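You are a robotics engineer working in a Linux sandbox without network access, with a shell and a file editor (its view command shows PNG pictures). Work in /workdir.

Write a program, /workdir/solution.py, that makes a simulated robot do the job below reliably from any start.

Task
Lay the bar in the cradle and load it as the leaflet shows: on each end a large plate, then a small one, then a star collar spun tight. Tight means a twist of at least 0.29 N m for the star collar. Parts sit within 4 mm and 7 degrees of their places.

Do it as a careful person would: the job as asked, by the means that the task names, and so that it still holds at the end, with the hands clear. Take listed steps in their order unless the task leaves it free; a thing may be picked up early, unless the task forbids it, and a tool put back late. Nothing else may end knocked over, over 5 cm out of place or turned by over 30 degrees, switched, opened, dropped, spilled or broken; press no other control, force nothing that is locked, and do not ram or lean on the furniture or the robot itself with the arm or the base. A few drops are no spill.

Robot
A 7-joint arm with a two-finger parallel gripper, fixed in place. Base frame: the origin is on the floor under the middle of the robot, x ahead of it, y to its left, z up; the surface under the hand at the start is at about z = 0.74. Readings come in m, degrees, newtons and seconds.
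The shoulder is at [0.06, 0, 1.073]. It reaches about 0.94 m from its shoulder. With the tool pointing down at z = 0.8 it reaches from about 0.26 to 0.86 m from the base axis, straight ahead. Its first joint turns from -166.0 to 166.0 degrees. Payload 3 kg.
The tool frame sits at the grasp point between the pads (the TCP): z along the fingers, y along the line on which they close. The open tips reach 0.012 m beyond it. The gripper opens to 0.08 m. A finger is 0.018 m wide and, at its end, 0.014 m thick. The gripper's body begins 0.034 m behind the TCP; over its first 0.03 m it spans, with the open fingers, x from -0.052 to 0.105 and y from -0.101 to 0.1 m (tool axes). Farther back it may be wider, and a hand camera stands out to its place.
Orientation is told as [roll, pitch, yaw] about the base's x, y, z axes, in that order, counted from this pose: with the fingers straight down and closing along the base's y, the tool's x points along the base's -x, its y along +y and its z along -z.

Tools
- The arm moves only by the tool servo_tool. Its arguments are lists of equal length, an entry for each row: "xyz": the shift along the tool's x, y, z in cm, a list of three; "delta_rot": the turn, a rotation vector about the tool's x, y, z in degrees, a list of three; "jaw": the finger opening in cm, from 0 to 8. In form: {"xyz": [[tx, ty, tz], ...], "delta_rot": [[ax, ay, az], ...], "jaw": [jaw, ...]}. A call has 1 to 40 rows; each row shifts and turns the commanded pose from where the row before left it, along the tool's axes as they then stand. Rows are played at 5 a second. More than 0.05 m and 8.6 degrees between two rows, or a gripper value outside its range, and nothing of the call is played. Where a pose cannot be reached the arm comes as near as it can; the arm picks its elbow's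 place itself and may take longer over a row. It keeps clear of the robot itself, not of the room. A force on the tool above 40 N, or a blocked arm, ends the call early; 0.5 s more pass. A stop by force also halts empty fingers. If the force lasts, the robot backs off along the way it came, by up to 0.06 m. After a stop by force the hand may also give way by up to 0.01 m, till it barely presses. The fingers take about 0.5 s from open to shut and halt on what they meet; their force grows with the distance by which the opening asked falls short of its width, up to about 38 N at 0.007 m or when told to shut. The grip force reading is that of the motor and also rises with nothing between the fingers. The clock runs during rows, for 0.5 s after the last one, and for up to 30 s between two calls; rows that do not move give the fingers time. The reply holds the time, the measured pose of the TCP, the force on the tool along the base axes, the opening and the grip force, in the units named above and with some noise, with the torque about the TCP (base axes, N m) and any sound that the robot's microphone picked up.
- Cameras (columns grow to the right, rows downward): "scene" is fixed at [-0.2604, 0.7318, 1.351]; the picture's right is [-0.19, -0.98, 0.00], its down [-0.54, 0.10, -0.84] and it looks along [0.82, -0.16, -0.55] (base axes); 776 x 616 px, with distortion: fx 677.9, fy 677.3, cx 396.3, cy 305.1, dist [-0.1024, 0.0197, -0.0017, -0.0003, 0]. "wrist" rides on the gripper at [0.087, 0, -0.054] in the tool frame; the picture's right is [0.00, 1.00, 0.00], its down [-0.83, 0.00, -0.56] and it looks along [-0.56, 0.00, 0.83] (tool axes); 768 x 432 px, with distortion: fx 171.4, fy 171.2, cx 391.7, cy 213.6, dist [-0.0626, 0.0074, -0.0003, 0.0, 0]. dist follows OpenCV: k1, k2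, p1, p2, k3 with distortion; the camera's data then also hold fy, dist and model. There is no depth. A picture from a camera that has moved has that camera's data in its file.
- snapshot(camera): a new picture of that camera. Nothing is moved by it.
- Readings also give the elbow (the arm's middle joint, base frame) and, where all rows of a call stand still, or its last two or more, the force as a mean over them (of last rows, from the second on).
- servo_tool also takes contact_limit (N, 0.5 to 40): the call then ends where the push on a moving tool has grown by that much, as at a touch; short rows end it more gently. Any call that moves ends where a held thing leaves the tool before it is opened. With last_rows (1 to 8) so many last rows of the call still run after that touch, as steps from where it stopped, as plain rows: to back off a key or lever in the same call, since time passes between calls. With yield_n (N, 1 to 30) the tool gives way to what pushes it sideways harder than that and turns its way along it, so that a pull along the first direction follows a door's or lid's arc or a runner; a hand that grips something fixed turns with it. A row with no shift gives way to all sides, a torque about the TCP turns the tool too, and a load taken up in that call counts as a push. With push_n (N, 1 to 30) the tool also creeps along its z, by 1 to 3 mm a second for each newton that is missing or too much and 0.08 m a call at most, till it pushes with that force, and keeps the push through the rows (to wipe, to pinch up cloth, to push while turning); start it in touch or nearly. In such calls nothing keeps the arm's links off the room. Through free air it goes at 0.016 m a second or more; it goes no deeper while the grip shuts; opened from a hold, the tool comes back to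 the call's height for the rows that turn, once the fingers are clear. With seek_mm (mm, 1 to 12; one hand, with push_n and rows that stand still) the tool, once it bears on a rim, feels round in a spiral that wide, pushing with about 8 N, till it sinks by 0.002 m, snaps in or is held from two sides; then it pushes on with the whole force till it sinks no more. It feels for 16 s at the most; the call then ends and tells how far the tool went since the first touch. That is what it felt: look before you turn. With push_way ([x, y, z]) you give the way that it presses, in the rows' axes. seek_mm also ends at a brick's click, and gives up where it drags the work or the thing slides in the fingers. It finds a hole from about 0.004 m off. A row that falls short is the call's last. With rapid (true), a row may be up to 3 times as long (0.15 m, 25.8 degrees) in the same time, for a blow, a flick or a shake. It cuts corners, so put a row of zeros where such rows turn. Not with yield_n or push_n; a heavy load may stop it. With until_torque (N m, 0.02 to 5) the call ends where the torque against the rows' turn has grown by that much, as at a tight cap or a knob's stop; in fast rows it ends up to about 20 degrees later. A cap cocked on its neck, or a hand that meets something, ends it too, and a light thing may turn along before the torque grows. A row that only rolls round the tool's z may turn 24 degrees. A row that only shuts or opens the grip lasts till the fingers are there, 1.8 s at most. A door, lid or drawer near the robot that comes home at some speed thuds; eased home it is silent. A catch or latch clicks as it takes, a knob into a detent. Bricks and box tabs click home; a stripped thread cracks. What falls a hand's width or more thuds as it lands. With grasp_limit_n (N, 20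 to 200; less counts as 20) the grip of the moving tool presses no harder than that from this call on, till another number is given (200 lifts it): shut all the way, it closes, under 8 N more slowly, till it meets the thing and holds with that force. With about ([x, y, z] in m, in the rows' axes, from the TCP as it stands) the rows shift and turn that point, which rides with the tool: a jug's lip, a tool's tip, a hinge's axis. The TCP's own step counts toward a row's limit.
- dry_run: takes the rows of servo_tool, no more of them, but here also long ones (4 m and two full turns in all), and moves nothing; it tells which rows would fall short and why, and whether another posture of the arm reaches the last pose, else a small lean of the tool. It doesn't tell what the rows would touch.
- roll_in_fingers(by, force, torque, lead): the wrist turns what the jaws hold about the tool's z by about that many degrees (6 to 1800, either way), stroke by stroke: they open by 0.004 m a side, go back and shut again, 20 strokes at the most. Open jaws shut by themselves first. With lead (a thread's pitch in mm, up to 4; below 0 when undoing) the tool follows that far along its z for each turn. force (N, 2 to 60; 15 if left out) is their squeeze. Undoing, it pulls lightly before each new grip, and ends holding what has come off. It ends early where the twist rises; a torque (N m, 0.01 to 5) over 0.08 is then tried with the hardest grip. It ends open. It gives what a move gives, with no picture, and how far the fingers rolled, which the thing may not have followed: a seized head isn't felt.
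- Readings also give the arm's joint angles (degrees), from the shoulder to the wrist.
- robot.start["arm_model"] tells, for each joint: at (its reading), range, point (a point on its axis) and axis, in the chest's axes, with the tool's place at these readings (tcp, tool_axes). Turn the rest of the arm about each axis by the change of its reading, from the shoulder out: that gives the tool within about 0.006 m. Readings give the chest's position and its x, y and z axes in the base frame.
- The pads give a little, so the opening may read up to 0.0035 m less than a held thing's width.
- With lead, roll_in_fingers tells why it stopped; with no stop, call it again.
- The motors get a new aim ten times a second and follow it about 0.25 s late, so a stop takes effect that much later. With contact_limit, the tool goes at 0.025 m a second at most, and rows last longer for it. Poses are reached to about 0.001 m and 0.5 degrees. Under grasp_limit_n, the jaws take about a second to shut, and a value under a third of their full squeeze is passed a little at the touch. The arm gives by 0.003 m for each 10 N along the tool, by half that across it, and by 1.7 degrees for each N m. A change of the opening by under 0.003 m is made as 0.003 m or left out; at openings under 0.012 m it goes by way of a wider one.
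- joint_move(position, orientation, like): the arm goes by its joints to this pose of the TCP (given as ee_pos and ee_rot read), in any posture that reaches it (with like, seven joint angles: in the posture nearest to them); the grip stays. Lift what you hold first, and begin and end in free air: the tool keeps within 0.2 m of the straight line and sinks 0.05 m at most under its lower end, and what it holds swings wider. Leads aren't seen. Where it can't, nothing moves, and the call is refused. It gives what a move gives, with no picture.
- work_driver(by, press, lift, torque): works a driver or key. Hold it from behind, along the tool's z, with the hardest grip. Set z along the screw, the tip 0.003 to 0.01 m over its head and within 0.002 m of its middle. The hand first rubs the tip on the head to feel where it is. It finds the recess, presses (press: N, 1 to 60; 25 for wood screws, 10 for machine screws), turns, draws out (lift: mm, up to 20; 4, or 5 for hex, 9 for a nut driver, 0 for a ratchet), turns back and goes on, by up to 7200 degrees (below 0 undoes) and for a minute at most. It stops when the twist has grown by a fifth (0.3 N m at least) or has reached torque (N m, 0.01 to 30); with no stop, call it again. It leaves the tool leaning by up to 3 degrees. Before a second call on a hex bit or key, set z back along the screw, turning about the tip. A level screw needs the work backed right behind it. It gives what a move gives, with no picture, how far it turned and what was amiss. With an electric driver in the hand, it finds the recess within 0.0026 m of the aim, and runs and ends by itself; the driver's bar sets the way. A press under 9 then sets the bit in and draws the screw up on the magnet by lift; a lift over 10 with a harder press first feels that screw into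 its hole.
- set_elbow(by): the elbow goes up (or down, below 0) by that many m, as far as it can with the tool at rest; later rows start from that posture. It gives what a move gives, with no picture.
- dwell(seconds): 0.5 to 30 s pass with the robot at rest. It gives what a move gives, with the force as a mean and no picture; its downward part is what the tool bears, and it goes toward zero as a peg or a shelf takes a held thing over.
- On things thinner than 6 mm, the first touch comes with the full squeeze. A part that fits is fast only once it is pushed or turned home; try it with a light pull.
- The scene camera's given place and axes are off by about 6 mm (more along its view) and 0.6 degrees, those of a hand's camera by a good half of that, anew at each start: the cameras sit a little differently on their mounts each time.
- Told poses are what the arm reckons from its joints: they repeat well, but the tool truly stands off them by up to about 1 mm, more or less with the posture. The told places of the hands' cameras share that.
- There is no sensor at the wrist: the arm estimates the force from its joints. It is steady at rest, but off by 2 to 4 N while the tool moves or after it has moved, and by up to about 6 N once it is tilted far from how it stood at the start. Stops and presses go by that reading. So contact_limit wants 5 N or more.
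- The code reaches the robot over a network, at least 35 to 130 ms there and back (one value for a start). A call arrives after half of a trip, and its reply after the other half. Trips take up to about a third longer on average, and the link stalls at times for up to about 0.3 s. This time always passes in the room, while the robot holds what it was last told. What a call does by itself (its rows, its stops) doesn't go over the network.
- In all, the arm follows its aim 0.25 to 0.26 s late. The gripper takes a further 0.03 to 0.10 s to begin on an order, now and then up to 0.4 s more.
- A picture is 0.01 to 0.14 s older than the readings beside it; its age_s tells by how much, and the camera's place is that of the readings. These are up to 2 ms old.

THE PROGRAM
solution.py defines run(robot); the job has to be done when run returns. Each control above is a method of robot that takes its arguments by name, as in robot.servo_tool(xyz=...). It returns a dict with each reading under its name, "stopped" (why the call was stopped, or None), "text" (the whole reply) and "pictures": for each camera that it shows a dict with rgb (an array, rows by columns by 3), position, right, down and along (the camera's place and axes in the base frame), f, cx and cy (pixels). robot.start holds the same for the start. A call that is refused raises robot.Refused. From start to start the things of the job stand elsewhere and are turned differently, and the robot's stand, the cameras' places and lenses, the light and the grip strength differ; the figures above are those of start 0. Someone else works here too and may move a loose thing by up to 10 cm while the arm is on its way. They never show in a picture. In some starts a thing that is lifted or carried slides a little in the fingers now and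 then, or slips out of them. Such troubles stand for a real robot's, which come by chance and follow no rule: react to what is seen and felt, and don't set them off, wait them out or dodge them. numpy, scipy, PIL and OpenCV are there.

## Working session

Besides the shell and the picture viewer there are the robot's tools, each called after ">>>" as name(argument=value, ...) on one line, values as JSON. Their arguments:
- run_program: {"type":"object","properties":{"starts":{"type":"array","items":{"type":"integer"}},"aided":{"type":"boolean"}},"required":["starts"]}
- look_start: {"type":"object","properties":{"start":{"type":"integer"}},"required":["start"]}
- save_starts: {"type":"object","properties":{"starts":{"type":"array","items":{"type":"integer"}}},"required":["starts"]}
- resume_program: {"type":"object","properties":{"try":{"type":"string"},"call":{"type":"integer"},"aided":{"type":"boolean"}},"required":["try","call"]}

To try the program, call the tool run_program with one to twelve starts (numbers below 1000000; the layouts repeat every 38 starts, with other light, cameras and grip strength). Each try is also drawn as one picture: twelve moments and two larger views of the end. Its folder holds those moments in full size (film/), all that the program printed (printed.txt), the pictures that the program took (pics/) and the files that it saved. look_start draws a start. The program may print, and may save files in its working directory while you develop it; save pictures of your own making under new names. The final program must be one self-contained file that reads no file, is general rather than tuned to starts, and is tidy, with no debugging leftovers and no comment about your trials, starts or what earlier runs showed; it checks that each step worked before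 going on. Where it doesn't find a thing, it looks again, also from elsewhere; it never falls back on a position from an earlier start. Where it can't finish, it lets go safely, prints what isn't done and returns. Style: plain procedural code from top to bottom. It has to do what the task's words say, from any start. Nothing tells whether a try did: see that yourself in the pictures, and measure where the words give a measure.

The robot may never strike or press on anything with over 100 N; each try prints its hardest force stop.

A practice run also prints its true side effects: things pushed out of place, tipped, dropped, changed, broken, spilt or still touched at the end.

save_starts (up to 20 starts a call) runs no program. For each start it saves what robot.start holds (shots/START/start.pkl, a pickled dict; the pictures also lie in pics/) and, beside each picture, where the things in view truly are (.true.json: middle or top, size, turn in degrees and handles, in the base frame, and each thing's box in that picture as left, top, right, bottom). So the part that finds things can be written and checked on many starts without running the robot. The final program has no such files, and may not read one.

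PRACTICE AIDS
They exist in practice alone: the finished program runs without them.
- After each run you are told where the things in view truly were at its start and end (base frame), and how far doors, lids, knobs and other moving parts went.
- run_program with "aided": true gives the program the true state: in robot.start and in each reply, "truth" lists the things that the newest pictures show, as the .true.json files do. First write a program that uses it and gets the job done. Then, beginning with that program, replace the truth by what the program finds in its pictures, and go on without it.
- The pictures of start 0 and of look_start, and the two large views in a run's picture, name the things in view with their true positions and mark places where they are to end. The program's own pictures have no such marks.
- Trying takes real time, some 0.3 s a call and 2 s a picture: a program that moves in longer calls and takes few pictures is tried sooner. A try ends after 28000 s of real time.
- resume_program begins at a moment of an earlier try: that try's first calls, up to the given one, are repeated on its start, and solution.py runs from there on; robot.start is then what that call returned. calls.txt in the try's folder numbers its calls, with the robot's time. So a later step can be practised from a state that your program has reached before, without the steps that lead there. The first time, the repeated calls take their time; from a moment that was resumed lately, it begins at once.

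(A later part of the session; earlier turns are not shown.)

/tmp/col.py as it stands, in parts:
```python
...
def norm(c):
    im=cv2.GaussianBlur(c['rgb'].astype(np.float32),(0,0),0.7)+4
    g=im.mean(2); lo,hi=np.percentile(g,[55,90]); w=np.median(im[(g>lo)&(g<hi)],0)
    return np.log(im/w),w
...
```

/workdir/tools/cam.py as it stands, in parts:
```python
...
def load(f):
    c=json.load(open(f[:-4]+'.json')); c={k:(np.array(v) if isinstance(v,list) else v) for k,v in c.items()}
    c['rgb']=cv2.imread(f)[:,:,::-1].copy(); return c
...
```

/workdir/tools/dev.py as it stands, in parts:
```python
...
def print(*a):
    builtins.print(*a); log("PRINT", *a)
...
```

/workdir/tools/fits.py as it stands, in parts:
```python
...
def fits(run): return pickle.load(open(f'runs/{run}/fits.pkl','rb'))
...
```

```bash
cd /workdir && cat src/f_job.py
```

```text
# ---------------------------------------------------------------- the steps of the job

def outward(scene, name):
    """The direction from the middle of the cradle to the end that a part belongs on."""
    u = scene["cradle"].R[:, 0]
    leftward = u * np.sign(u @ level(bearing(scene["cradle"].p) + 90))
    return leftward if name.startswith("left") else -leftward


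def take(arm, scene, name, grips, opening, width, height):
    """Pick a thing up and lift its middle to this height."""
    thing = scene[name]
    pose = hover(arm, scene, name, grips, opening)
    settle(arm, shifted(pose, 0.04 * UP), contact_limit=15)
    if not move(arm, pose, step=0.01, rest=1, contact_limit=15):
        raise Trouble(f"the fingers met something on their way to the {name}")
    p, R = tool_pose(arm.reading)
    if abs(grip(arm, 0) - width) > 0.005:
        raise Trouble(f"the fingers did not close on the {name}")
    arm.hold = (thing.p - p) @ R * [1, 0, 1], R.T @ thing.R
    thing.on = "hand"
    move(arm, shifted(arm.aim, (height - thing.p[2]) * UP), step=0.015, rest=1)
    if abs(arm.reading["width"] - width) > 0.005:
        raise Trouble(f"the {name} slipped out of the fingers")


def see_load(arm, scene, name, freedom):
    """Measure from one picture the cradle with its load, and how the thing lies in the hand."""
    thing, (p, R) = scene[name], tool_pose(arm.reading)
    thing.p, thing.R = p + R @ arm.hold[0], R @ arm.hold[1]
    views = [look(arm)]
    if not measure(views, scene, [name], freedom, least=0.25):
        raise Trouble(f"the {name} does not show in the hand")
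    arm.hold = (thing.p - p) @ R, R.T @ thing.R
    if not measure(views, scene, with_load(scene, "cradle"), (3, 3, 0, 0, 0, 1)):
        raise Trouble("the cradle is not where it was")


def holding(arm, centre, u, attitude):
    """The tool pose, near this attitude, that has the held thing's middle at centre and its axis along u."""
    axis = attitude @ arm.hold[1][:, 0]
    R = rotation(swing(axis * np.sign(axis @ u), u)) @ attitude
    return centre - R @ arm.hold[0], R


def square_cradle(arm, scene):
    """Turn the cradle so that the bar will lie across the arm, with the open fingers in its notches."""
    cradle = scene["cradle"]
    for _ in range(4):
        error = wrap(bearing(cradle.p) + 96 - heading(cradle.R[:, 0]), 180)
        if -14 < error < 8:
            return
        tip = cradle.R.T @ level(bearing(cradle.p) - 90)
        yaw = bearing(cradle.p) + 6 - error - heading(cradle.R[:, 0])
        grips = [(lean, ((0.088 + 0.0004 * lean) * UP, turn(tip, lean) @ pointing_down(yaw)))
                 for lean in range(0, 17, 2)]
        p, R = hover(arm, scene, "cradle", grips, 0.08)
        error = wrap(bearing(cradle.p) + 96 - heading(cradle.R[:, 0]), 180)
        lean = rotation(swing(-UP, R[:, 2]))
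        lag = 7 * np.sign(error)
        poses = [(p, lean @ turn(UP, a) @ lean.T @ R) for a in np.linspace(0, error + lag, int(abs(error) / 2.2) + 4)]
        settle(arm, shifted(poses[0], 0.035 * UP))
        if move(arm, poses[0], step=0.01, contact_limit=12):
            move(arm, *poses)
            turned = heading(arm.aim[1][:, 1]) - heading(R[:, 1]) - lag
            move(arm, (p, lean @ turn(UP, turned) @ lean.T @ R), step=0.002)
            put(scene, ["cradle"], cradle.p, turn(UP, turned) @ cradle.R)
        move(arm, (at_height(p, HOVER), arm.aim[1]), rest=1)
        locate(arm, scene, "cradle")
    raise Trouble("the cradle could not be turned")


def parking_place(scene, front):
    """A place for the cradle in easy reach, clear of the stands and behind the line front (a point, a direction)."""
    start = scene["cradle"].p
    out, side = level(bearing(start)), level(bearing(start) + 90)
    back = np.cross(UP, front[1]) * np.sign(np.cross(UP, front[1]) @ out)
    slots = [scene[f"{end} stand"].p + scene[f"{end} stand"].R @ SLOTS["large plate"] for end in ("right", "left")]

    def cost(p):
        room = min(np.linalg.norm((p - slot)[:2]) for slot in slots)
        faults = [0.03 - (start - p) @ out, reach(p) - 0.68, 0.19 - room, 0.07 - (p - front[0]) @ back]
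        return np.linalg.norm(p - start) + np.maximum(faults, 0) @ [2, 3, 5, 10]

    return min((start - 0.01 * a * out + 0.01 * b * side for a in range(13) for b in range(-5, 6)), key=cost)


def lay_bar(arm, scene, front):
    bar, cradle = scene["bar"], scene["cradle"]
    grips = [(abs(lean), (0.002 * UP, turn(AXIS, lean) @ pointing_down(yaw)))
             for lean in (0, -8, 8, -15, 15) for yaw in (0, 180)]
    take(arm, scene, "bar", grips, 0.048, 0.027, 0.865)
    u = outward(scene, "left")
    seat = at_height(cradle.p, BAR_HEIGHT)
    attitudes = [turn(u, -lean) @ pointing_down(heading(u)) for lean in range(0, 31, 5)]
    attitude = next((R for R in attitudes if wrist_room((seat, R))[0] > 0.01), attitudes[-1])
    travel(arm, scene, holding(arm, seat + 0.04 * UP, u, attitude))
    for miss in (0, 0, 0.002, -0.002, 0.004, -0.004):
        see_load(arm, scene, "bar", (3, 1, 1, 0, 3, 1))
        u = outward(scene, "left")
        pose = holding(arm, at_height(cradle.p, BAR_HEIGHT) + miss * u, u, attitude)
        settle(arm, shifted(pose, 0.04 * UP))
        move(arm, shifted(pose, -0.001 * UP), step=0.005, rest=1, contact_limit=12)
        if shortfall(arm, pose, -UP) < 0.004:
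            break
        move(arm, shifted(pose, 0.04 * UP), rest=1)
    else:
        raise Trouble("the bar did not go into the cradle")
    bar.p, bar.R, bar.on = at_height(cradle.p, BAR_HEIGHT), cradle.R, "cradle"
    shift = parking_place(scene, front) - cradle.p
    move(arm, (pose[0] + shift, pose[1]), step=0.008, rest=1)
    put(scene, with_load(scene, "cradle"), cradle.p + (tool_pose(arm.reading)[0] - pose[0]) * [1, 1, 0], cradle.R)
    grip(arm, 0.05)
    move(arm, (at_height(arm.aim[0], HOVER + 0.02), arm.aim[1]), rest=1)
    locate(arm, scene, "cradle")


def start_on_bar(arm, scene, name, attitude, front, inside, freedom):
    """Bring the held part before its end of the bar and ease it on. Gives the tool pose with the part at inside."""
    bar = scene["bar"]
    travel(arm, scene, holding(arm, bar.p + front * outward(scene, name), outward(scene, name), attitude))
    for across, up in TRIES:
        see_load(arm, scene, name, freedom)
        u = outward(scene, name)
        pose = holding(arm, bar.p + inside * u + across * np.cross(UP, u) + up * UP, u, attitude)
        settle(arm, shifted(pose, (front - inside) * u))
        move(arm, pose, step=0.003, rest=1)
        if shortfall(arm, pose, -u) < 0.0025:
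            return pose
        move(arm, shifted(pose, (front - inside) * u), step=0.005, rest=1)
    raise Trouble(f"the {name} did not go on the bar")


def let_go_on_bar(arm, scene, name, opening, distance):
    thing, u = scene[name], outward(scene, name)
    grip(arm, opening)
    thing.p, thing.on = scene["bar"].p + distance * u, "cradle"
    move(arm, (at_height(arm.aim[0], HOVER + 0.02), arm.aim[1]), rest=1)


def distance_out(arm, scene, name):
    """Look how far from the middle of the bar a part sits."""
    views = locate(arm, scene, "cradle")
    if not measure(views, scene, [name], (5, 0, 0, 8 * name.endswith("collar"), 0, 0), least=0.3):
        raise Trouble(f"the {name} is not on the bar")
    return (scene[name].p - scene["bar"].p) @ outward(scene, name)


def load_plate(arm, scene, name):
    plate = scene[name]
    half, radius = plate.shape[0][1].max(0)[:2]
    grasp, seat = radius - 0.009, SEATS[name.split(" ", 1)[1]]
    attitudes = [(abs(lean) + 5 * abs(tilt), turn(AXIS, lean) @ turn(ACROSS, tilt) @ pointing_down(yaw))
                 for lean in range(-45, 46, 5) for tilt in (0, -4, 4) for yaw in (-90, 90)]
    take(arm, scene, name, [(cost, (-grasp * R[:, 2], R)) for cost, R in attitudes], 0.036, 2 * half - 0.001, BAR_HEIGHT)
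    arm.hold = arm.hold[0], rotation(swing(arm.hold[1][:, 0], ACROSS * np.sign(arm.hold[1][1, 0]))) @ arm.hold[1]
    attitude = pointing_down(heading(outward(scene, "left")) - 90)
    pose = start_on_bar(arm, scene, name, attitude, 0.125, 0.108, (0.3, 3, 3, 0, 0.5, 0.5))
    u, stop = outward(scene, name), seat + 0.0005 if plate.shape is LARGE else 0.099
    move(arm, shifted(pose, (stop - 0.108) * u), step=0.004, rest=1, contact_limit=15)
    reached = 0.108 + (tool_pose(arm.reading)[0] - pose[0]) @ u
    plate.R = scene["cradle"].R
    let_go_on_bar(arm, scene, name, 2 * half + 0.006, reached)
    for _ in range(3):
        distance = distance_out(arm, scene, name)
        if distance < seat + 0.0025:
            return
        u = outward(scene, name)
        home = scene["bar"].p + (seat + half + 0.0105) * u + (grasp + 0.001) * UP, attitude
        behind = shifted(home, (distance - seat + 0.011) * u)
        move(arm, (at_height(behind[0], HOVER), attitude), behind, jaw=0)
        move(arm, home, step=0.004, rest=1, contact_limit=15)
        move(arm, shifted(home, 0.008 * u), (at_height(home[0] + 0.008 * u, HOVER + 0.02), attitude), rest=1)
        plate.p = scene["bar"].p + seat * u
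    raise Trouble(f"the {name} is not home")


def start_collar(arm, scene, name):
    """Put a collar on the bar and give it a first turn into the thread."""
    collar = scene[name]
    attitudes = [(abs(tilt) + 4 * abs(roll), turn(AXIS, roll) @ turn(UP, yaw) @ turn(ACROSS, tilt) @ pointing_down(0))
                 for tilt in (-15, -20, 30, 35, 40, 45, 50, 55) for roll in (0, -5, 5, -10, 10) for yaw in (0, 180)]
    take(arm, scene, name, [(cost, (-0.006 * R[:, 2], R)) for cost, R in attitudes], 0.07, 0.05, BAR_HEIGHT)
    u = outward(scene, name)
    upright = [holding(arm, u, u, pointing_down(heading(u) + yaw))[1] for yaw in (0, 180)]
    attitude = turn(u, 15) @ min(upright, key=lambda R: R[:, 2] @ u)
    p, R = start_on_bar(arm, scene, name, attitude, 0.128, 0.11, (2, 0.5, 2, 5, 4, 1))
    u = outward(scene, name)
    p, centre = p - 0.007 * u, p + R @ arm.hold[0]
    move(arm, (p, R), step=0.002)
    move(arm, *[(centre + turn(-u, a) @ (p - centre), turn(-u, a) @ R) for a in range(5, 31, 5)])
    collar.R = arm.aim[1] @ arm.hold[1]
    let_go_on_bar(arm, scene, name, 0.066, 0.1054)


def at_collar(scene, name, distance, angle, tilt=15, height=0.003):
    """The tool pose astride a collar, rolled by an angle about the bar in the sense that tightens."""
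    u = outward(scene, name)
    roll = turn(-u, angle)
    return (scene["bar"].p + distance * u + roll @ UP * height,
            roll @ turn(np.cross(UP, u), tilt) @ pointing_down(heading(u) + 180))


def view_collar(arm, scene, name):
    travel(arm, scene, at_collar(scene, name, 0.035, 0, tilt=0, height=0.085), jaw=0.066)
    return distance_out(arm, scene, name)


def stroke_range(scene, name):
    """The sixth of a turn, most nearly upright, through which the arm can roll the hand about a collar."""
    away = 1 if name.startswith("right") else -1
    far = next((a for a in range(30, 0, -2) if wrist_room(at_collar(scene, name, 0.11, away * a))[0] > 0.005), 0)
    return sorted((away * far, away * (far - 60)))


def stroke_collar(arm, scene, name, count, last=None):
    """Turn a collar on by its flats, a sixth of a turn at a time. The last stroke may end at another angle."""
    collar, u = scene[name], outward(scene, name)
    low, high = stroke_range(scene, name)
    lobe = collar.R[:, 1]
    angle = low + (np.degrees(np.arctan2(-lobe @ UP, lobe @ np.cross(UP, u))) + 30 - low) % 60
    distance = max((collar.p - scene["bar"].p) @ u, SEATS["collar"])
    move(arm, shifted(at_collar(scene, name, distance + 0.01, 0), 0.07 * UP), jaw=0.066)
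    if not settle(arm, at_collar(scene, name, distance + 0.0065, 0), contact_limit=15):
        raise Trouble(f"the fingers met something on their way to the {name}")
    for left in range(count, 0, -1):
        end = low + (last - low) % 60 if left == 1 and last is not None else high
        move(arm, at_collar(scene, name, distance + 0.0065, angle))
        if not 0.043 < grip(arm, 0) < 0.054:
            raise Trouble(f"the fingers did not close on the {name}")
        distance = max(distance - PITCH * (end - angle) / 360, SEATS["collar"])
        move(arm, at_collar(scene, name, distance + 0.0065, end))
        grip(arm, 0.066)
        collar.p, collar.R = scene["bar"].p + distance * u, turn(-u, end + 30) @ turn(UP, heading(u))
        angle = low
    move(arm, at_collar(scene, name, distance + 0.0065, 0), shifted(at_collar(scene, name, distance + 0.015, 0), 0.07 * UP))


def wring_collar(arm, scene, name, angle):
    """Push down with one finger on a lobe and one on the far rim of the small plate, so that the bar cannot
    turn along. Gives the hardest push that they bore."""
    u = outward(scene, name)
    roll = turn(-u, angle)
    across, up = roll @ np.cross(UP, u), roll @ UP
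    R = roll @ turn(UP, -9) @ turn(np.cross(UP, u), 20) @ pointing_down(heading(u) + 180)
    p = scene[name].p - 0.0013 * u - 0.0055 * across
    move(arm, (p + 0.01 * u + 0.06 * up, R), (p + 0.01 * u + 0.03 * up, R), jaw=0.078)
    settle(arm, (p + 0.02 * up, R))
    move(arm, (p + 0.008 * up, R), step=0.005, rest=1)
    hardest = 0
    if 0.057 < grip(arm, 0) < 0.066:
        rest = np.array(arm.reading["force"])
        for depth in np.arange(0.002, 0.024, 0.002):
            move(arm, (p + (0.008 - depth) * up - 0.3 * depth * across, R), rest=1)
            hardest = max(hardest, (arm.reading["force"] - rest) @ up)
            if hardest > 21 or shortfall(arm, (p, R), -up) < -0.004:
                break
        move(arm, tool_pose(arm.reading), rest=1)
    grip(arm, 0.078)
    move(arm, (p + 0.01 * u + 0.06 * up, R))
    scene[name].R = turn(-u, angle + 25) @ turn(UP, heading(u))
    return hardest


def spin_collar(arm, scene, name):
    for _ in range(8):
        gap = view_collar(arm, scene, name) - SEATS["collar"]
        strokes = int(6 * gap / PITCH) + 4
        stroke_collar(arm, scene, name, int(np.clip(strokes, 4, 14)))
        if strokes <= 14:
            break
    angle, firm = np.mean(stroke_range(scene, name)), 0
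    for _ in range(6):
        view_collar(arm, scene, name)
        stroke_collar(arm, scene, name, 2 if firm else 3, last=angle + 42)
        firm += wring_collar(arm, scene, name, angle) > 14
        if firm == 3:
            return
    raise Trouble(f"the {name} is not tight")


def run(robot):
    arm = SimpleNamespace(robot=robot, reading=robot.start, aim=tool_pose(robot.start), jaw=0.08,
                          shift=np.zeros(3), hold=None)
    scene = survey(arm)
    front = scene["bar"].p, scene["bar"].R[:, 0]
    square_cradle(arm, scene)
    lay_bar(arm, scene, front)
    for kind in ("large plate", "small plate"):
        for side in ("right", "left"):
            load_plate(arm, scene, f"{side} {kind}")
    for side in ("right", "left"):
        start_collar(arm, scene, f"{side} collar")
        spin_collar(arm, scene, f"{side} collar")
    move(arm, (at_height(arm.aim[0], 1.0), arm.aim[1]))
```

```bash
cd /workdir && cat tools/dev.py tools/exp_batch.py tools/lg.sh tools/ik.py tools/exp_span.py; cat /tmp/far.py /tmp/park.py /tmp/lay2.py; ls; ls runs 2>/dev/null | tail -5
```

```text
# ======================= dev only =======================
import pickle, traceback, builtins, time as _time, base64
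np.set_printoptions(precision=4, suppress=True, linewidth=200)
D = {"truth": None, "calls": 0, "pics": 2, "fits": []}
def log(*a):
    with open("log.txt", "a") as f: builtins.print(*a, file=f)
def print(*a):
    builtins.print(*a); log("PRINT", *a)
class Spy:
    def __init__(s, r): s.r = r; s.start = r.start; s.Refused = r.Refused
    def __getattr__(s, k):
        def call(**kw):
            r = getattr(s.r, k)(**kw); D["calls"] += 1
            if "truth" in r and k == "snapshot": D["truth"] = r["truth"]
            if k == "snapshot":
                r["pictures"][kw["camera"]]["call"] = D["calls"]; log("  [%d] snap %s" % (D["calls"], kw["camera"])); return r
            extra = [l for l in r["text"].split("\n") if not l.startswith(("t:", "ee_", "force:", "wrist_t", "width", "grip_f", "joint", "elbow", "chest", "pictures", "stopped in", "stops so", "mean f"))]
            log("  [%d] %s n%d j%.1f t%.0f p" % (D["calls"], k[:5], len(kw.get("xyz", [])), kw.get("jaw", [0])[0], r["t"]), r["ee_pos"], r["ee_rot"], "F", r["force"], "w", r["width"], r["grip_force"], "q", np.round(r["joint angles"]).astype(int).tolist(), ("STOP " + r["stopped"][:150]) if r["stopped"] else "", " | ".join(extra)[:300])
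            return r
        return call
def truth_of(name, p):
    key = {"large plate": "large", "small plate": "small"}.get(name.split(" ", 1)[-1], name.split(" ")[-1])
    T = D["truth"]; T = (T["things"] if isinstance(T, dict) else T) or []
    T = [t for t in T if key in t["name"]]
    return min(T, key=lambda t: np.linalg.norm((t["centre"] - p)[:2])) if T else None
def err(name, thing):
    t = truth_of(name, thing.p)
    if not t: return "%s at %s yaw %.1f" % (name, thing.p, heading(thing.R[:, 0]))
    d = (thing.p - t["centre"]) * 1e3; flat = name.endswith(("cradle", "stand")); u = unit(thing.R[:, 0] * [1, 1, 0] + 1e-9)
    return "%s err ax %.1f lat %.1f z %.1f yaw %.1f tilt %s" % (name, d @ u, d @ np.cross(UP, u), 0 if flat else d[2], wrap(heading(u) - t["yaw"] - (0 if flat else 90), 180), t["tilt"])
_fit = fit
def fit(*a, **k):
    r = _fit(*a, **k); D["share"] = r[0]; return r
_measure = measure
def measure(views, scene, names, freedom, **k):
    before = pickle.dumps(scene); p0 = scene[names[0]].p
    ok = _measure(views, scene, names, freedom, **k)
    D["fits"].append(dict(calls=[v["picture"].get("call") for v in views], shift=D["arm"].shift, fingers=[v["fingers"] for v in views], before=before, after=pickle.dumps(scene), names=names, freedom=freedom, k=k, truth=D["truth"], share=D["share"]))
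    log("MEASURE#%d" % (len(D["fits"]) - 1), ok, "%.2f" % D["share"], "moved %.1f" % (1e3 * np.linalg.norm(scene[names[0]].p - p0)), "; ".join(err(n, scene[n]) for n in names[:2]))
    return ok
def traced(f):
    def g(*a, **k):
        if a and hasattr(a[0], "robot"): D["arm"] = a[0]
        log(">>", f.__name__, *[x for x in a if isinstance(x, (str, int, float))], "call", D["calls"])
        if f.__name__ in CHECKPOINTS and len(a) > 1:
            pickle.dump(({k: v for k, v in vars(a[0]).items() if k not in ("robot", "reading")}, a[1:]), open("state_%d.pkl" % D["calls"], "wb"))
        r = f(*a, **k)
        if f.__name__ == "survey":
            for n, t in r.items(): log("   ", err(n, t))
        elif f.__name__ in ("find", "search"): log("<<", f.__name__, [(round(x[0], 2), x[1].round(3).tolist(), round(heading(x[2][:, 0]))) for x in r])
        elif isinstance(r, (float, int, bool, str)): log("<<", f.__name__, r)
        return r
    return g
CHECKPOINTS = ("square_cradle", "lay_bar", "load_plate", "start_collar", "spin_collar", "recover", "attempt")
for _n in CHECKPOINTS + ("survey", "take", "start_on_bar", "distance_out", "stroke_collar", "wring_collar", "look_round", "find", "search", "stand_up", "find_again"):
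    if _n in globals(): globals()[_n] = traced(globals()[_n])
_run = run
def run(robot):
    t0 = _time.time()
    try: (globals().get("experiment") or _run)(Spy(robot))
    except Exception: print(traceback.format_exc()[-700:])
    finally:
        pickle.dump(D["fits"], open("fits.pkl", "wb")); print("calls", D["calls"], "real %.0f" % (_time.time() - t0))


def experiment(robot):
    arm = SimpleNamespace(robot=robot, reading=robot.start, aim=tool_pose(robot.start), jaw=0.08,
                          shift=np.zeros(3), hold=None)
    scene = survey(arm)
    front = scene["bar"].p, scene["bar"].R[:, 0]
    try:
        square_cradle(arm, scene)
        lay_bar(arm, scene, front)
        for kind in ("large plate", "small plate"):
            for side in ("right", "left"):
                load_plate(arm, scene, f"{side} {kind}")
        for side in ("right", "left"):
            start_collar(arm, scene, f"{side} collar")
            spin_collar(arm, scene, f"{side} collar")
        move(arm, (at_height(arm.aim[0], 1.0), arm.aim[1]))
        print("DONE")
    except Trouble as t:
        print("TROUBLE", t)
        p = arm.aim[0]
        pickle.dump(({k: v for k, v in vars(arm).items() if k not in ("robot", "reading")}, (scene,)), open("state_%d.pkl" % D["calls"], "wb"))
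        if arm.reading["width"] < 0.004 or "on" in str(t):
            move(arm, (at_height(p, 0.93), arm.aim[1]), jaw=0.08 if arm.reading["width"] < 0.004 else None)
            look(arm)
            for t in scene.values():
                if t.on == "hand": t.on = None
            look_round(arm, scene, p)
#!/bin/bash
# lg.sh run from to  -> compact log lines between calls
awk -v a=$2 -v b=$3 '{ if (match($0,/^  \[[0-9]+\]/)) n=substr($0,4,RLENGTH-4)+0; if (n>=a && n<=b) print }' runs/$1/log.txt | grep -v "snap wrist\|>> search\|>> find" | sed 's/servo //; s/np.float64//g; s/, /,/g; s/ tilt [0-9]*//g; s/stopped in //; s/(the readings.*//; s/; the commanded.*//' | cut -c1-${4:-170}
import pickle,numpy as np
from scipy.spatial.transform import Rotation as Rot
from scipy.optimize import least_squares
M=pickle.load(open('shots/0/start.pkl','rb'))['arm_model']; AT=np.array(M['at']); RG=np.array(M['range']); PT=np.array(M['point']); AX=np.array(M['axis'])
def fk(q):
    p=np.array(M['tcp']); R=np.array(M['tool_axes']).T
    for i in range(6,-1,-1):
        Q=Rot.from_rotvec(AX[i]*np.radians(q[i]-AT[i])).as_matrix(); p=PT[i]+Q@(p-PT[i]); R=Q@R
    return p+[0,0,1.073],R
def ik(p,R,seed,margin=3):
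    def f(q):
        a,B=fk(q); return np.r_[(a-p)*1000,Rot.from_matrix(B.T@R).as_rotvec(degrees=True)*3,0.002*(q-seed)]
    r=least_squares(f,np.clip(seed,RG[:,0]+margin+.1,RG[:,1]-margin-.1),bounds=(RG[:,0]+margin,RG[:,1]-margin),max_nfev=60)
    return np.linalg.norm(r.fun[:6]),r.x


def experiment(robot):
    arm = SimpleNamespace(robot=robot, reading=robot.start, aim=tool_pose(robot.start), jaw=0.08,
                          shift=np.zeros(3), hold=None)
    scene = survey(arm)
    cradle = scene["cradle"]
    variants = [("notch", 0.072, 0.828), ("diag", 0.08, 0.812), ("diag", 0.072, 0.812), ("diag", 0.08, 0.824), ("notch", 0.08, 0.834)]
    for kind, jaw, z in variants:
        for rep in range(2):
            err = wrap(bearing(cradle.p) + 96 - heading(cradle.R[:, 0]), 180)
            sense = 1 if err > 0 else -1
            amount = 50
            off = 0 if kind == "notch" else -48 * sense
            yaw = bearing(cradle.p) + 45 + wrap(heading(cradle.R[:, 0]) + off + 90 + sense * 28 - bearing(cradle.p) - 45, 180) - sense * 28 - heading(cradle.R[:, 0])
            p, R = hover(arm, scene, "cradle", [(0, ((z - TABLE) * UP, pointing_down(yaw)))], jaw)
            h0, p0 = heading(cradle.R[:, 0]), cradle.p
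            settle(arm, (at_height(p, 0.865), R))
            ok = move(arm, (p, R), step=0.01, contact_limit=12)
            ok2 = ok and move(arm, *[(p, turn(UP, a) @ R) for a in np.linspace(0, sense * (amount + 8), 24)])
            F, zz, yy = arm.reading["force"], arm.reading["ee_pos"][2], wrap(heading(tool_pose(arm.reading)[1][:, 1]) - heading(R[:, 1]))
            turned = heading(arm.aim[1][:, 1]) - heading(R[:, 1]) - 8 * sense
            move(arm, (p, turn(UP, turned) @ R), step=0.002)
            put(scene, ["cradle"], cradle.p, turn(UP, turned) @ cradle.R)
            move(arm, (at_height(p, HOVER), arm.aim[1]), rest=1)
            locate(arm, scene, "cradle")
            log("RESULT", kind, jaw, z, ok, ok2, "hand %.0f turned %.0f moved %.0f" % (yy, wrap(heading(cradle.R[:, 0]) - h0), 1e3 * np.linalg.norm(cradle.p - p0)), F, "rise %.1f" % (1e3 * (zz - z)))
exec(open('/tmp/park.py').read().split("if __name__")[0]); from ik import *
print(fk([46, 98, 64, 47, -52, 12, -209])[0])
for i in (17,5,4,20,2,18,7,30):
  sc=scene_of(i)
  for name in ('left collar','right collar'):
    t=sc[name]
    if reach(t.p)<0.83: continue
    az=bearing(t.p); print(i,name,'r %.3f a-az %.0f'%(reach(t.p),wrap(heading(t.R[:,0])-az)))
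    for tilt,yaw in ((-20,0),(-25,0),(30,180),(40,180),(50,180)):
      o=[]
      for roll in (-10,0,10):
        R=turn(AXIS, roll) @ turn(UP, yaw) @ turn(ACROSS, tilt) @ pointing_down(0); pose=t.p+t.R@(-0.006*R[:,2]),t.R@R
        seeds=[[az,70,0,50,0,40,0]] if yaw==0 else [[az,70,0,50,0,20,-190],[az,70,0,50,0,20,110],[az,70,0,50,100,20,50],[az,70,0,50,-100,20,-100]]
        res=[ik(*pose,np.array(s,float)) for s in seeds]
        o.append('wr%.0f '%(wrist_room(pose)[0]*1e3)+'/'.join('%.0f'%r[0] for r in res))
        if roll==0: b=min(res,key=lambda r:round(r[0]))[1].round().astype(int)
      print('   ',tilt,o,b.tolist())
import sys; sys.path.insert(0,'tools')
from lay import *
import glob
for f in sorted(glob.glob('src/*.py')): exec(open(f).read())
def scene_of(i):
    T=things(i); g=lambda n:[t for t in T if n in t['name']]
    c=g('cradle')[0]; b=g('bar')[0]; sc={}
    sc['cradle']=SimpleNamespace(shape=CRADLE,p=at_height(c['centre'],TABLE),R=turn(UP,c['yaw']),on=None)
    sc['bar']=SimpleNamespace(shape=BAR,p=np.array(b['centre']),R=turn(UP,b['yaw']+90),on=None)
    for side,l in zip(('right','left'),sorted(g('large'),key=lambda t:bearing(np.array(t['centre'])))):
        L=np.array(l['centre']); s=min(g('small'),key=lambda s:np.linalg.norm(np.array(s['centre'])-L)); Sm=np.array(s['centre'])
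        R=turn(UP,heading(Sm-L)); p=at_height(Sm,TABLE)
        sc[f"{side} stand"] = SimpleNamespace(shape=STAND, p=p, R=R, on=None)
        for kind, shape in (("large plate", LARGE), ("small plate", SMALL), ("collar", COLLAR)):
            sc[f"{side} {kind}"] = SimpleNamespace(shape=shape, p=p + R @ SLOTS[kind], R=R, on=f"{side} stand")
    return sc
if __name__=='__main__':
  for i in range(38):
    sc=scene_of(i); front=sc['bar'].p,sc['bar'].R[:,0]; c=sc['cradle']; r0=reach(c.p)
    c.R=turn(UP,bearing(c.p)+94); c.p=parking_place(sc,front); sc['bar'].p=at_height(c.p,BAR_HEIGHT)
    out=[]
    for name,sg in (('right collar',1),('left collar',-1)):
        out.append(max(a for a in range(0,60) if wrist_room(at_collar(sc,name,0.11,sg*a))[0]>0.005))
    print(i,'%.2f -> %.2f'%(r0,reach(c.p)),'skew %.0f'%wrap(heading(c.R[:,0])-bearing(c.p)-90,180),out,[round(np.linalg.norm((sc[s+' large plate'].p-c.p)[:2]),2) for s in ('right','left')])
import sys; sys.path.insert(0,'tools')
from lay import *
S=np.array([.06,0])
def ra(p): d=np.array(p[:2])-S; return np.hypot(*d),np.degrees(np.arctan2(d[1],d[0]))
for i in range(38):
    T=things(i); g=lambda n:[t for t in T if n in t['name']]
    c=g('cradle')[0]; C=np.array(c['centre'][:2]); b=g('bar')[0]; B=np.array(b['centre'][:2])
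    r,az=ra(C); rb,ab=ra(B)
    o=f"{i:2d} C r{r:.2f} az{az:3.0f} e-az{(c['yaw']-az)%180:4.0f} | B r{rb:.2f} az{ab:3.0f} e-az{(b['yaw']+90-ab)%180:4.0f} d{np.linalg.norm(B-C):.2f}"
    for l in sorted(g('large'),key=lambda t:ra(t['centre'])[1]):
        L=np.array(l['centre'][:2]); ss=[s for s in g('small') if np.linalg.norm(np.array(s['centre'][:2])-L)<0.07]
        if not ss: o+=' ??'; continue
        Sm=np.array(ss[0]['centre'][:2]); K=2*Sm-L; a=np.degrees(np.arctan2(*(K-L)[::-1]))
        o+=f" | az{ra(Sm)[1]:4.0f} rL{ra(L)[0]:.2f} rK{ra(K)[0]:.2f} a-az{(a-ra(Sm)[1]+180)%360-180:5.0f} dC{np.linalg.norm(L-C):.2f}"
    print(o)
__pycache__
build.sh
exp.py
out
pics
runs
shots
solution.py
src
start0
tools
032_start4
032_start5
033_start2
033_start23
033_start3
```

View /workdir/start0/pics/000_scene.png

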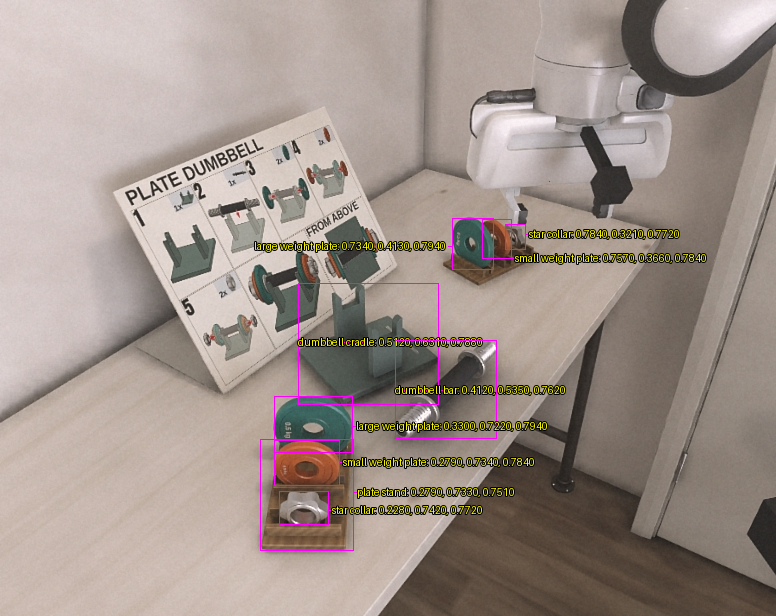

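```bash
cd /workdir && ls runs | tr '\n' ' '; echo; grep -l "left the tool" runs/*/log.txt runs/*/printed.txt 2>/dev/null; grep -H "left the tool\|thud" runs/*/log.txt runs/*/printed.txt 2>/dev/null | cut -c1-260 | head -30; ls runs/032_start0 | head -30
```

```text
003_start10 004_start1 005_start1 006_start1 007_start1 008_start1 009_start3 010_start3 011_start0 012_start0 013_start1 014_start21 015_start21 015_start37 016_start37 017_start37 018_start37 019_start37 020_start37 021_start37 022_start37 023_start37 024_start37 025_start37 026_start0 026_start1 026_start10 026_start16 026_start17 026_start2 026_start3 026_start4 026_start5 026_start6 026_start7 026_start8 027_start37 028_start37 029_start37 030_start37 031_start37 032_start0 032_start1 032_start10 032_start16 032_start17 032_start18 032_start2 032_start23 032_start3 032_start37 032_start4 032_start5 033_start2 033_start23 033_start3 
runs/014_start21/log.txt
runs/008_start1/printed.txt
runs/014_start21/log.txt:insert t 56.1 p [0.5999, 0.3728, 0.853] rot [0.1, -0.2, 44.6] F [-0.7, 1.1, 0.7] T [0.0, -0.15, -0.14] w 0.0 g 31.8 STOP stopped in row 4: the held thing left the tool; the commanded pose is now the measured one
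runs/008_start1/printed.txt:lift t 29.1 p [0.2337, 0.6275, 0.9228] rot [-0.3, 0.0, 57.1] F [0.5, -0.4, -1.2] T [0.24, -0.07, -0.01] w 0.0 g 26.1 q [78.4, 27.2, -4.2, 103.3, 2.1, 49.6, 16.1] STOP stopped in row 4: the held thing left the tool; the commanded pos
runs/008_start1/printed.txt:      >> joints allow a turn about the tool's z of: [130.0, -260.0] | stopped in row 4: the held thing left the tool; the commanded pose is now the measured one
runs/013_start1/printed.txt:      >> heard: thud
calls.txt
film
film.png
fits.pkl
log.txt
pics
printed.txt
solution.py
state_100.pkl
state_120.pkl
state_136.pkl
state_18.pkl
state_27.pkl
state_393.pkl
state_409.pkl
state_48.pkl
state_64.pkl
state_651.pkl
state_80.pkl
```

```bash
cd /workdir && for r in runs/032_*; do echo $r $(grep -c ">> look_round" $r/log.txt) $(grep "MEASURE" $r/log.txt | grep -c False) $(grep PRINT $r/log.txt | head -1 | cut -c1-80); done; grep -h "MEASURE.*False" runs/032_*/log.txt | cut -c1-150 | head -40
```

```text
runs/032_start0 4 9 PRINT TROUBLE the cradle was not found
runs/032_start1 2 1 PRINT TROUBLE the cradle is not where it was
runs/032_start10 2 2 PRINT TROUBLE the cradle was not found
runs/032_start16 2 1 PRINT TROUBLE the left small plate is not home
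runs/032_start17 3 2 PRINT TROUBLE the fingers met something on their way to the left collar
runs/032_start18 3 0 PRINT TROUBLE the right small plate is not home
runs/032_start2 3 2 PRINT TROUBLE the cradle is not where it was
runs/032_start23 2 0 PRINT TROUBLE the left small plate is not home
runs/032_start3 1 0 PRINT TROUBLE the bar did not go into the cradle
runs/032_start37 3 3 PRINT TROUBLE the fingers did not close on the left collar
runs/032_start4 2 0 PRINT TROUBLE the left small plate is not home
runs/032_start5 3 3 PRINT TROUBLE the fingers met something on their way to the right collar
MEASURE#24 False 0.49 moved 0.0 cradle err ax 2.3 lat -1.4 z 0.0 yaw -0.1 tilt 0; bar err ax 1.8 lat -0.5 z -0.5 yaw -0.1 tilt 90
MEASURE#26 False 0.48 moved 0.0 cradle err ax 2.0 lat -2.4 z 0.0 yaw -0.4 tilt 0; bar err ax 1.5 lat -1.5 z -0.5 yaw -0.4 tilt 90
MEASURE#40 False 0.46 moved 0.0 cradle err ax 2.3 lat -1.8 z 0.0 yaw -0.1 tilt 0; bar err ax 1.9 lat -0.9 z -0.5 yaw -0.1 tilt 90
MEASURE#42 False 0.43 moved 0.0 cradle err ax 2.7 lat -0.6 z 0.0 yaw -0.7 tilt 0; bar err ax 2.2 lat 0.3 z -0.5 yaw 0.3 tilt 90
MEASURE#44 False 0.39 moved 0.0 cradle err ax 2.1 lat 0.3 z 0.0 yaw -0.9 tilt 0; bar err ax 1.3 lat -0.2 z -0.5 yaw 0.1 tilt 90
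MEASURE#46 False 0.45 moved 0.0 cradle err ax 2.5 lat 0.0 z 0.0 yaw -0.1 tilt 0; bar err ax 1.1 lat 0.4 z -0.5 yaw -0.1 tilt 90
MEASURE#48 False 0.42 moved 0.0 cradle err ax 2.7 lat -0.3 z 0.0 yaw -0.2 tilt 0; bar err ax 1.8 lat -0.8 z -0.5 yaw -0.2 tilt 90
MEASURE#50 False 0.42 moved 0.0 cradle err ax 2.4 lat 0.2 z 0.0 yaw 0.1 tilt 0; bar err ax 2.4 lat 0.2 z -0.5 yaw 0.1 tilt 90
MEASURE#66 False 0.34 moved 0.0 cradle err ax 1.0 lat -0.4 z 0.0 yaw -0.7 tilt 0; bar err ax -0.3 lat -0.0 z -3.8 yaw 0.3 tilt 90
MEASURE#37 False 0.34 moved 0.0 cradle err ax -1.0 lat -0.1 z 0.0 yaw -0.2 tilt 0; bar err ax 0.4 lat -0.3 z -0.5 yaw -0.2 tilt 90
MEASURE#52 False 0.47 moved 0.0 cradle err ax 0.3 lat -0.0 z 0.0 yaw -0.5 tilt 0; bar err ax -0.6 lat -0.3 z -0.2 yaw -0.5 tilt 90
MEASURE#58 False 0.17 moved 0.0 cradle err ax 2.4 lat 2.6 z 0.0 yaw 0.4 tilt 0; bar err ax 1.4 lat 2.2 z 2.1 yaw 0.4 tilt 90
MEASURE#9 False 0.47 moved 0.0 cradle err ax -2.2 lat 0.0 z 0.0 yaw -0.7 tilt 0; bar err ax -1.3 lat 0.4 z -0.5 yaw -0.7 tilt 90
MEASURE#64 False 0.36 moved 0.0 cradle err ax -1.6 lat 0.4 z 0.0 yaw -0.4 tilt 0; bar err ax -0.2 lat 0.1 z -1.0 yaw 0.6 tilt 90
MEASURE#66 False 0.30 moved 0.0 cradle err ax -0.9 lat -0.1 z 0.0 yaw -0.2 tilt 0; bar err ax -2.3 lat 0.2 z -2.0 yaw 0.8 tilt 90
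MEASURE#48 False 0.48 moved 0.0 cradle err ax -0.2 lat 0.2 z 0.0 yaw -0.7 tilt 0; bar err ax 0.8 lat 0.5 z -0.5 yaw -0.7 tilt 90
MEASURE#61 False 0.19 moved 0.0 cradle err ax 4.1 lat 0.1 z 0.0 yaw -0.8 tilt 0; bar err ax 3.1 lat -0.2 z -1.1 yaw 0.2 tilt 90
MEASURE#54 False 0.48 moved 0.0 cradle err ax -0.7 lat -0.2 z 0.0 yaw -0.2 tilt 0; bar err ax -0.2 lat -1.0 z -0.5 yaw -0.2 tilt 90
MEASURE#64 False 0.48 moved 0.0 cradle err ax -1.3 lat -1.2 z 0.0 yaw -0.2 tilt 0; bar err ax -0.4 lat -0.7 z -1.6 yaw -0.2 tilt 90
MEASURE#66 False 0.27 moved 0.0 cradle err ax -4.4 lat -0.0 z 0.0 yaw 0.3 tilt 0; bar err ax -3.5 lat 0.5 z -3.6 yaw 0.3 tilt 90
MEASURE#50 False 0.49 moved 0.0 cradle err ax -1.0 lat 1.5 z 0.0 yaw -0.2 tilt 0; bar err ax 0.4 lat 1.2 z -0.5 yaw -0.2 tilt 90
MEASURE#64 False 0.43 moved 0.0 cradle err ax -0.9 lat 0.0 z 0.0 yaw -0.3 tilt 0; bar err ax 0.5 lat -0.2 z -1.0 yaw 0.7 tilt 90
MEASURE#66 False 0.28 moved 0.0 cradle err ax -3.1 lat 0.6 z 0.0 yaw -1.0 tilt 0; bar err ax -2.5 lat -0.2 z -2.0 yaw -0.0 tilt 90
```

```bash
cd /workdir && cat > /tmp/mv.py <<'E'
import pickle,glob,numpy as np,sys
from types import SimpleNamespace
for r in sorted(glob.glob('runs/'+sys.argv[1]+'_*')):
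    F=pickle.load(open(r+'/fits.pkl','rb'))
    last={}
    out=[]
    for i,f in enumerate(F):
        T=f['truth']; T=(T['things'] if isinstance(T,dict) else T) or []
        for t in T:
            if 'stand' in t['name'] or 'cradle' in t['name'] or 'leaf' in t['name']:
                c=np.array(t['centre']); 
                L=last.setdefault(t['name'],[])
                if not L: L.append(c); continue
                d=[np.linalg.norm(c-x) for x in L]; k=int(np.argmin(d))
                if d[k]>0.15 and len(L)<2 and 'stand' in t['name']: L.append(c); continue
                if d[k]>0.008: out.append('%s #%d %.0f'%(t['name'][-6:],i,d[k]*1e3))
                L[k]=c
    print(r,out)
E
python /tmp/mv.py 032; grep -h "bar err" runs/032_*/log.txt | grep "MEASURE#[0-9] " | awk '{ if ($5>5) print }' | cut -c1-140 | head -20; grep -A3 ">> take bar" runs/032_*/log.txt | grep -c find
```

```text
runs/032_start0 ['cradle #7 87']
runs/032_start1 ['cradle #5 23']
runs/032_start10 ['cradle #1 11', 'cradle #9 120']
runs/032_start16 ['cradle #9 34']
runs/032_start17 ['cradle #3 84']
runs/032_start18 ['cradle #5 116']
runs/032_start2 ['cradle #5 23']
runs/032_start23 ['cradle #9 22']
runs/032_start3 []
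runs/032_start37 ['cradle #5 29']
runs/032_start4 ['cradle #3 53']
runs/032_start5 ['cradle #5 85']
0
```

```bash
cd /workdir && for r in runs/032_*; do echo "$r: $(awk '/>> take bar/{f=1} /load_plate/{f=0} f' $r/log.txt | grep "find\b\|MEASURE" | head -3 | cut -c1-110 | tr '\n' '|')"; done; tail -30 runs/008_start1/printed.txt | cut -c1-220; grep -B3 -A3 thud runs/013_start1/printed.txt | cut -c1-220
```

```text
runs/032_start0: MEASURE#2 True 0.59 moved 1.3 bar err ax -1.2 lat 0.1 z -0.0 yaw -0.1 tilt 90|MEASURE#3 True 0.58 moved 2.4 bar err ax 0.7 lat 0.4 z 0.3 yaw 0.1 tilt 90|MEASURE#4 True 0.85 moved 0.4 cradle err ax 0.8 lat 0.2 z 0.0 yaw 0.0 tilt 0|
runs/032_start1: MEASURE#2 True 0.60 moved 1.8 bar err ax 1.5 lat -0.9 z -0.0 yaw 0.2 tilt 90|MEASURE#3 True 0.59 moved 0.1 bar err ax 1.0 lat -0.6 z 0.8 yaw -1.1 tilt 90|MEASURE#4 True 0.82 moved 2.4 cradle err ax 2.7 lat -2.5 z 0.0 yaw -0.3 tilt 0|
runs/032_start10: MEASURE#6 True 0.62 moved 1.1 bar err ax 0.1 lat -0.1 z 0.0 yaw 0.4 tilt 90|MEASURE#7 True 0.60 moved 0.3 bar err ax -0.1 lat 0.8 z 0.6 yaw 0.2 tilt 90|MEASURE#8 True 0.88 moved 1.9 cradle err ax 0.8 lat -0.3 z 0.0 yaw -0.5 tilt 0|
runs/032_start16: MEASURE#6 True 0.60 moved 0.8 bar err ax 0.2 lat -1.1 z -0.0 yaw -0.3 tilt 90|MEASURE#7 True 0.58 moved 0.4 bar err ax 0.2 lat -0.6 z 1.1 yaw -3.1 tilt 90|MEASURE#8 True 0.71 moved 2.0 cradle err ax -1.9 lat 2.1 z 0.0 yaw -0.7 tilt 0|
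runs/032_start17: MEASURE#0 True 0.63 moved 2.1 bar err ax -0.4 lat -0.9 z -0.0 yaw 0.4 tilt 90|MEASURE#1 True 0.58 moved 0.6 bar err ax -0.5 lat -0.1 z 0.5 yaw 0.0 tilt 90|MEASURE#2 True 0.89 moved 1.1 cradle err ax 1.0 lat -1.1 z 0.0 yaw 0.6 tilt 0|
runs/032_start18: MEASURE#2 True 0.62 moved 2.1 bar err ax 0.1 lat 0.8 z 0.0 yaw 0.0 tilt 90|MEASURE#3 True 0.54 moved 0.4 bar err ax 1.2 lat 0.1 z 0.3 yaw 1.7 tilt 90|MEASURE#4 True 0.72 moved 1.6 cradle err ax 0.8 lat 0.4 z 0.0 yaw -1.0 tilt 0|
runs/032_start2: MEASURE#2 True 0.51 moved 0.5 bar err ax -0.5 lat -0.3 z -0.0 yaw -0.3 tilt 90|MEASURE#3 True 0.58 moved 1.6 bar err ax 0.3 lat 1.3 z -0.1 yaw -2.5 tilt 90|MEASURE#4 True 0.80 moved 1.4 cradle err ax 0.1 lat 0.6 z 0.0 yaw -0.4 tilt 0|
runs/032_start23: MEASURE#6 True 0.59 moved 1.8 bar err ax 0.6 lat -1.4 z -0.0 yaw 0.2 tilt 90|MEASURE#7 True 0.62 moved 0.6 bar err ax 0.6 lat -0.6 z 0.1 yaw -0.7 tilt 90|MEASURE#8 True 0.91 moved 2.5 cradle err ax 0.9 lat -2.5 z 0.0 yaw -0.0 tilt 0|
runs/032_start3: MEASURE#4 True 0.69 moved 1.5 bar err ax -0.5 lat -1.1 z -0.0 yaw -0.3 tilt 90|MEASURE#5 True 0.57 moved 1.1 bar err ax 0.8 lat 0.4 z 1.0 yaw -3.3 tilt 90|MEASURE#6 True 0.86 moved 1.8 cradle err ax -0.9 lat 0.9 z 0.0 yaw 0.0 tilt 0|
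runs/032_start37: MEASURE#2 True 0.60 moved 0.8 bar err ax -0.3 lat -0.2 z -0.0 yaw 0.2 tilt 90|MEASURE#3 True 0.59 moved 1.1 bar err ax -0.3 lat 0.2 z 0.4 yaw 1.8 tilt 90|MEASURE#4 True 0.88 moved 1.4 cradle err ax 0.2 lat -1.2 z 0.0 yaw 0.3 tilt 0|
runs/032_start4: MEASURE#0 True 0.63 moved 0.8 bar err ax -0.4 lat -1.0 z -0.0 yaw 0.1 tilt 90|MEASURE#1 True 0.57 moved 0.3 bar err ax -0.3 lat 0.2 z 0.1 yaw 0.6 tilt 90|MEASURE#2 True 0.74 moved 2.0 cradle err ax 0.5 lat -1.5 z 0.0 yaw -0.2 tilt 0|
runs/032_start5: MEASURE#2 True 0.64 moved 1.1 bar err ax 0.6 lat 0.6 z -0.0 yaw -0.1 tilt 90|MEASURE#3 True 0.62 moved 0.7 bar err ax 1.2 lat 0.9 z 0.0 yaw -0.3 tilt 90|MEASURE#4 True 0.89 moved 1.8 cradle err ax 1.0 lat 0.4 z 0.0 yaw -0.3 tilt 0|
 t 45.6 p [0.6311, 0.2925, 0.8311] rot [0.0, 0.0, 34.0] F [1.4, -0.8, -2.3] T [0.07, 0.15, 0.16] w 0.0361 g 0.0 q [41.6, 36.1, -15.4, 105.9, 14.1, 39.9, -15.9]  
      >> mean force: [1.28, -0.78, -2.24] | joints allow a turn about the tool's z of: [160.0, -230.0]
jaw t 47.4 p [0.631, 0.293, 0.8313] rot [-0.3, 0.3, 34.1] F [0.1, -0.7, -1.5] T [0.25, 0.1, -0.01] w 0.013 g 34.0 q [41.9, 36.2, -15.6, 105.7, 13.7, 40.2, -15.5]  
      >> mean force: [0.17, -0.64, -1.54] | joints allow a turn about the tool's z of: [160.0, -230.0]
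lift t 49.4 p [0.6327, 0.2919, 0.9503] rot [0.0, 0.1, 33.6] F [1.4, -0.8, -5.5] T [0.08, -0.01, -0.05] w 0.013 g 34.0 q [42.9, 24.6, -17.6, 104.4, 9.1, 52.4, -12.4]  
      >> mean force: [1.06, -1.0, -5.14] | joints allow a turn about the tool's z of: [160.0, -210.0]
   TRUTH large weight plate [0.237, 0.631, 0.794] -122.0 90 {}
   TRUTH large weight plate [0.634, 0.292, 0.913] -145.0 90 {}
 t 51.3 p [0.568, 0.4545, 0.9454] rot [0.0, -0.2, 41.9] F [0.0, -1.0, -6.7] T [0.26, 0.03, -0.12] w 0.013 g 33.9 q [52.9, 31.0, -13.0, 94.5, 8.2, 55.2, -4.9]  
      >> joints allow a turn about the tool's z of: [140.0, -230.0]
 t 53.1 p [0.5686, 0.455, 0.8629] rot [0.0, -0.2, 41.9] F [-0.1, -1.0, -6.7] T [0.19, -0.11, -0.03] w 0.013 g 34.2 q [51.4, 38.1, -11.1, 95.7, 9.4, 46.9, -5.7]  
      >> mean force: [0.19, -0.85, -6.9] | joints allow a turn about the tool's z of: [140.0, -230.0]
   TRUTH large weight plate [0.237, 0.631, 0.794] -122.0 90 {}
   TRUTH large weight plate [0.571, 0.456, 0.825] -136.0 90 {}
insert t 56.3 p [0.5407, 0.4847, 0.8623] rot [0.0, 0.3, 42.1] F [-2.4, -1.8, -5.8] T [-0.02, 0.02, 0.04] w 0.013 g 33.6 q [54.2, 38.3, -10.3, 95.2, 8.7, 47.5, -2.0] STOP stopped in row 13: the force on the tool changed b
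      >> joints allow a turn about the tool's z of: [140.0, -240.0] | stopped in row 13: the force on the tool changed by as much as was asked; the commanded pose now lies on the row's line, as far along as the tool got
   TRUTH large weight plate [0.237, 0.631, 0.794] -122.0 90 {}
   TRUTH large weight plate [0.542, 0.485, 0.825] -135.0 90 {}
   TRUTH dumbbell bar [0.487, 0.546, 0.825] -138.0 90 {}
   TRUTH dumbbell cradle [0.487, 0.545, 0.788] 132.0 0 {}
 t 57.9 p [0.5409, 0.4846, 0.8624] rot [0.1, 0.3, 42.1] F [-3.2, -1.8, -6.0] T [-0.04, 0.05, 0.03] w 0.013 g 33.9 q [54.1, 38.4, -10.3, 95.1, 8.8, 47.6, -2.0]  
      >> mean force: [-3.13, -1.82, -5.9]
jaw t 59.5 p [0.5415, 0.485, 0.8629] rot [0.1, 0.3, 42.1] F [0.9, -0.7, -1.1] T [0.03, 0.09, -0.15] w 0.024 g 0.0 q [54.1, 38.4, -10.3, 94.9, 8.8, 47.8, -2.0]  
      >> mean force: [-0.02, -0.78, -1.94] | joints allow a turn about the tool's z of: [140.0, -240.0]
 t 60.7 p [0.5406, 0.4848, 0.9527] rot [0.1, -0.1, 42.1] F [0.2, -1.4, -0.6] T [0.31, -0.04, 0.03] w 0.024 g 0.2 q [54.3, 30.5, -10.7, 93.8, 6.7, 56.2, -0.8]  
      >> joints allow a turn about the tool's z of: [140.0, -240.0]
   TRUTH large weight plate [0.237, 0.631, 0.794] -122.0 90 {}
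   TRUTH large weight plate [0.542, 0.485, 0.824] -138.0 90 {}
   TRUTH dumbbell bar [0.487, 0.546, 0.825] -138.0 90 {}
   TRUTH dumbbell cradle [0.487, 0.545, 0.788] 132.0 0 {}
   TRUTH small weight plate [0.57, 0.456, 0.867] 41.0 90 {}
jaw t 80.4 p [0.5687, 0.4559, 0.8938] rot [0.1, -0.2, 41.4] F [0.61, -0.57, -0.42] T [0.05, -0.05, -0.25] w 0.0176 g 0.4  
 t 81.5 p [0.569, 0.4555, 0.9635] rot [0.1, -0.2, 41.9] F [0.5, -1.5, -2.2] T [0.15, 0.03, -0.24] w 0.0176 g 0.1  
      >> heard: thud
   TRUTH large weight plate [0.237, 0.631, 0.794] -123.0 90 {}
   TRUTH small weight plate [0.193, 0.659, 0.785] -123.0 90 {}
   TRUTH large weight plate [0.56, 0.461, 0.786] -161.0 95 {}
```

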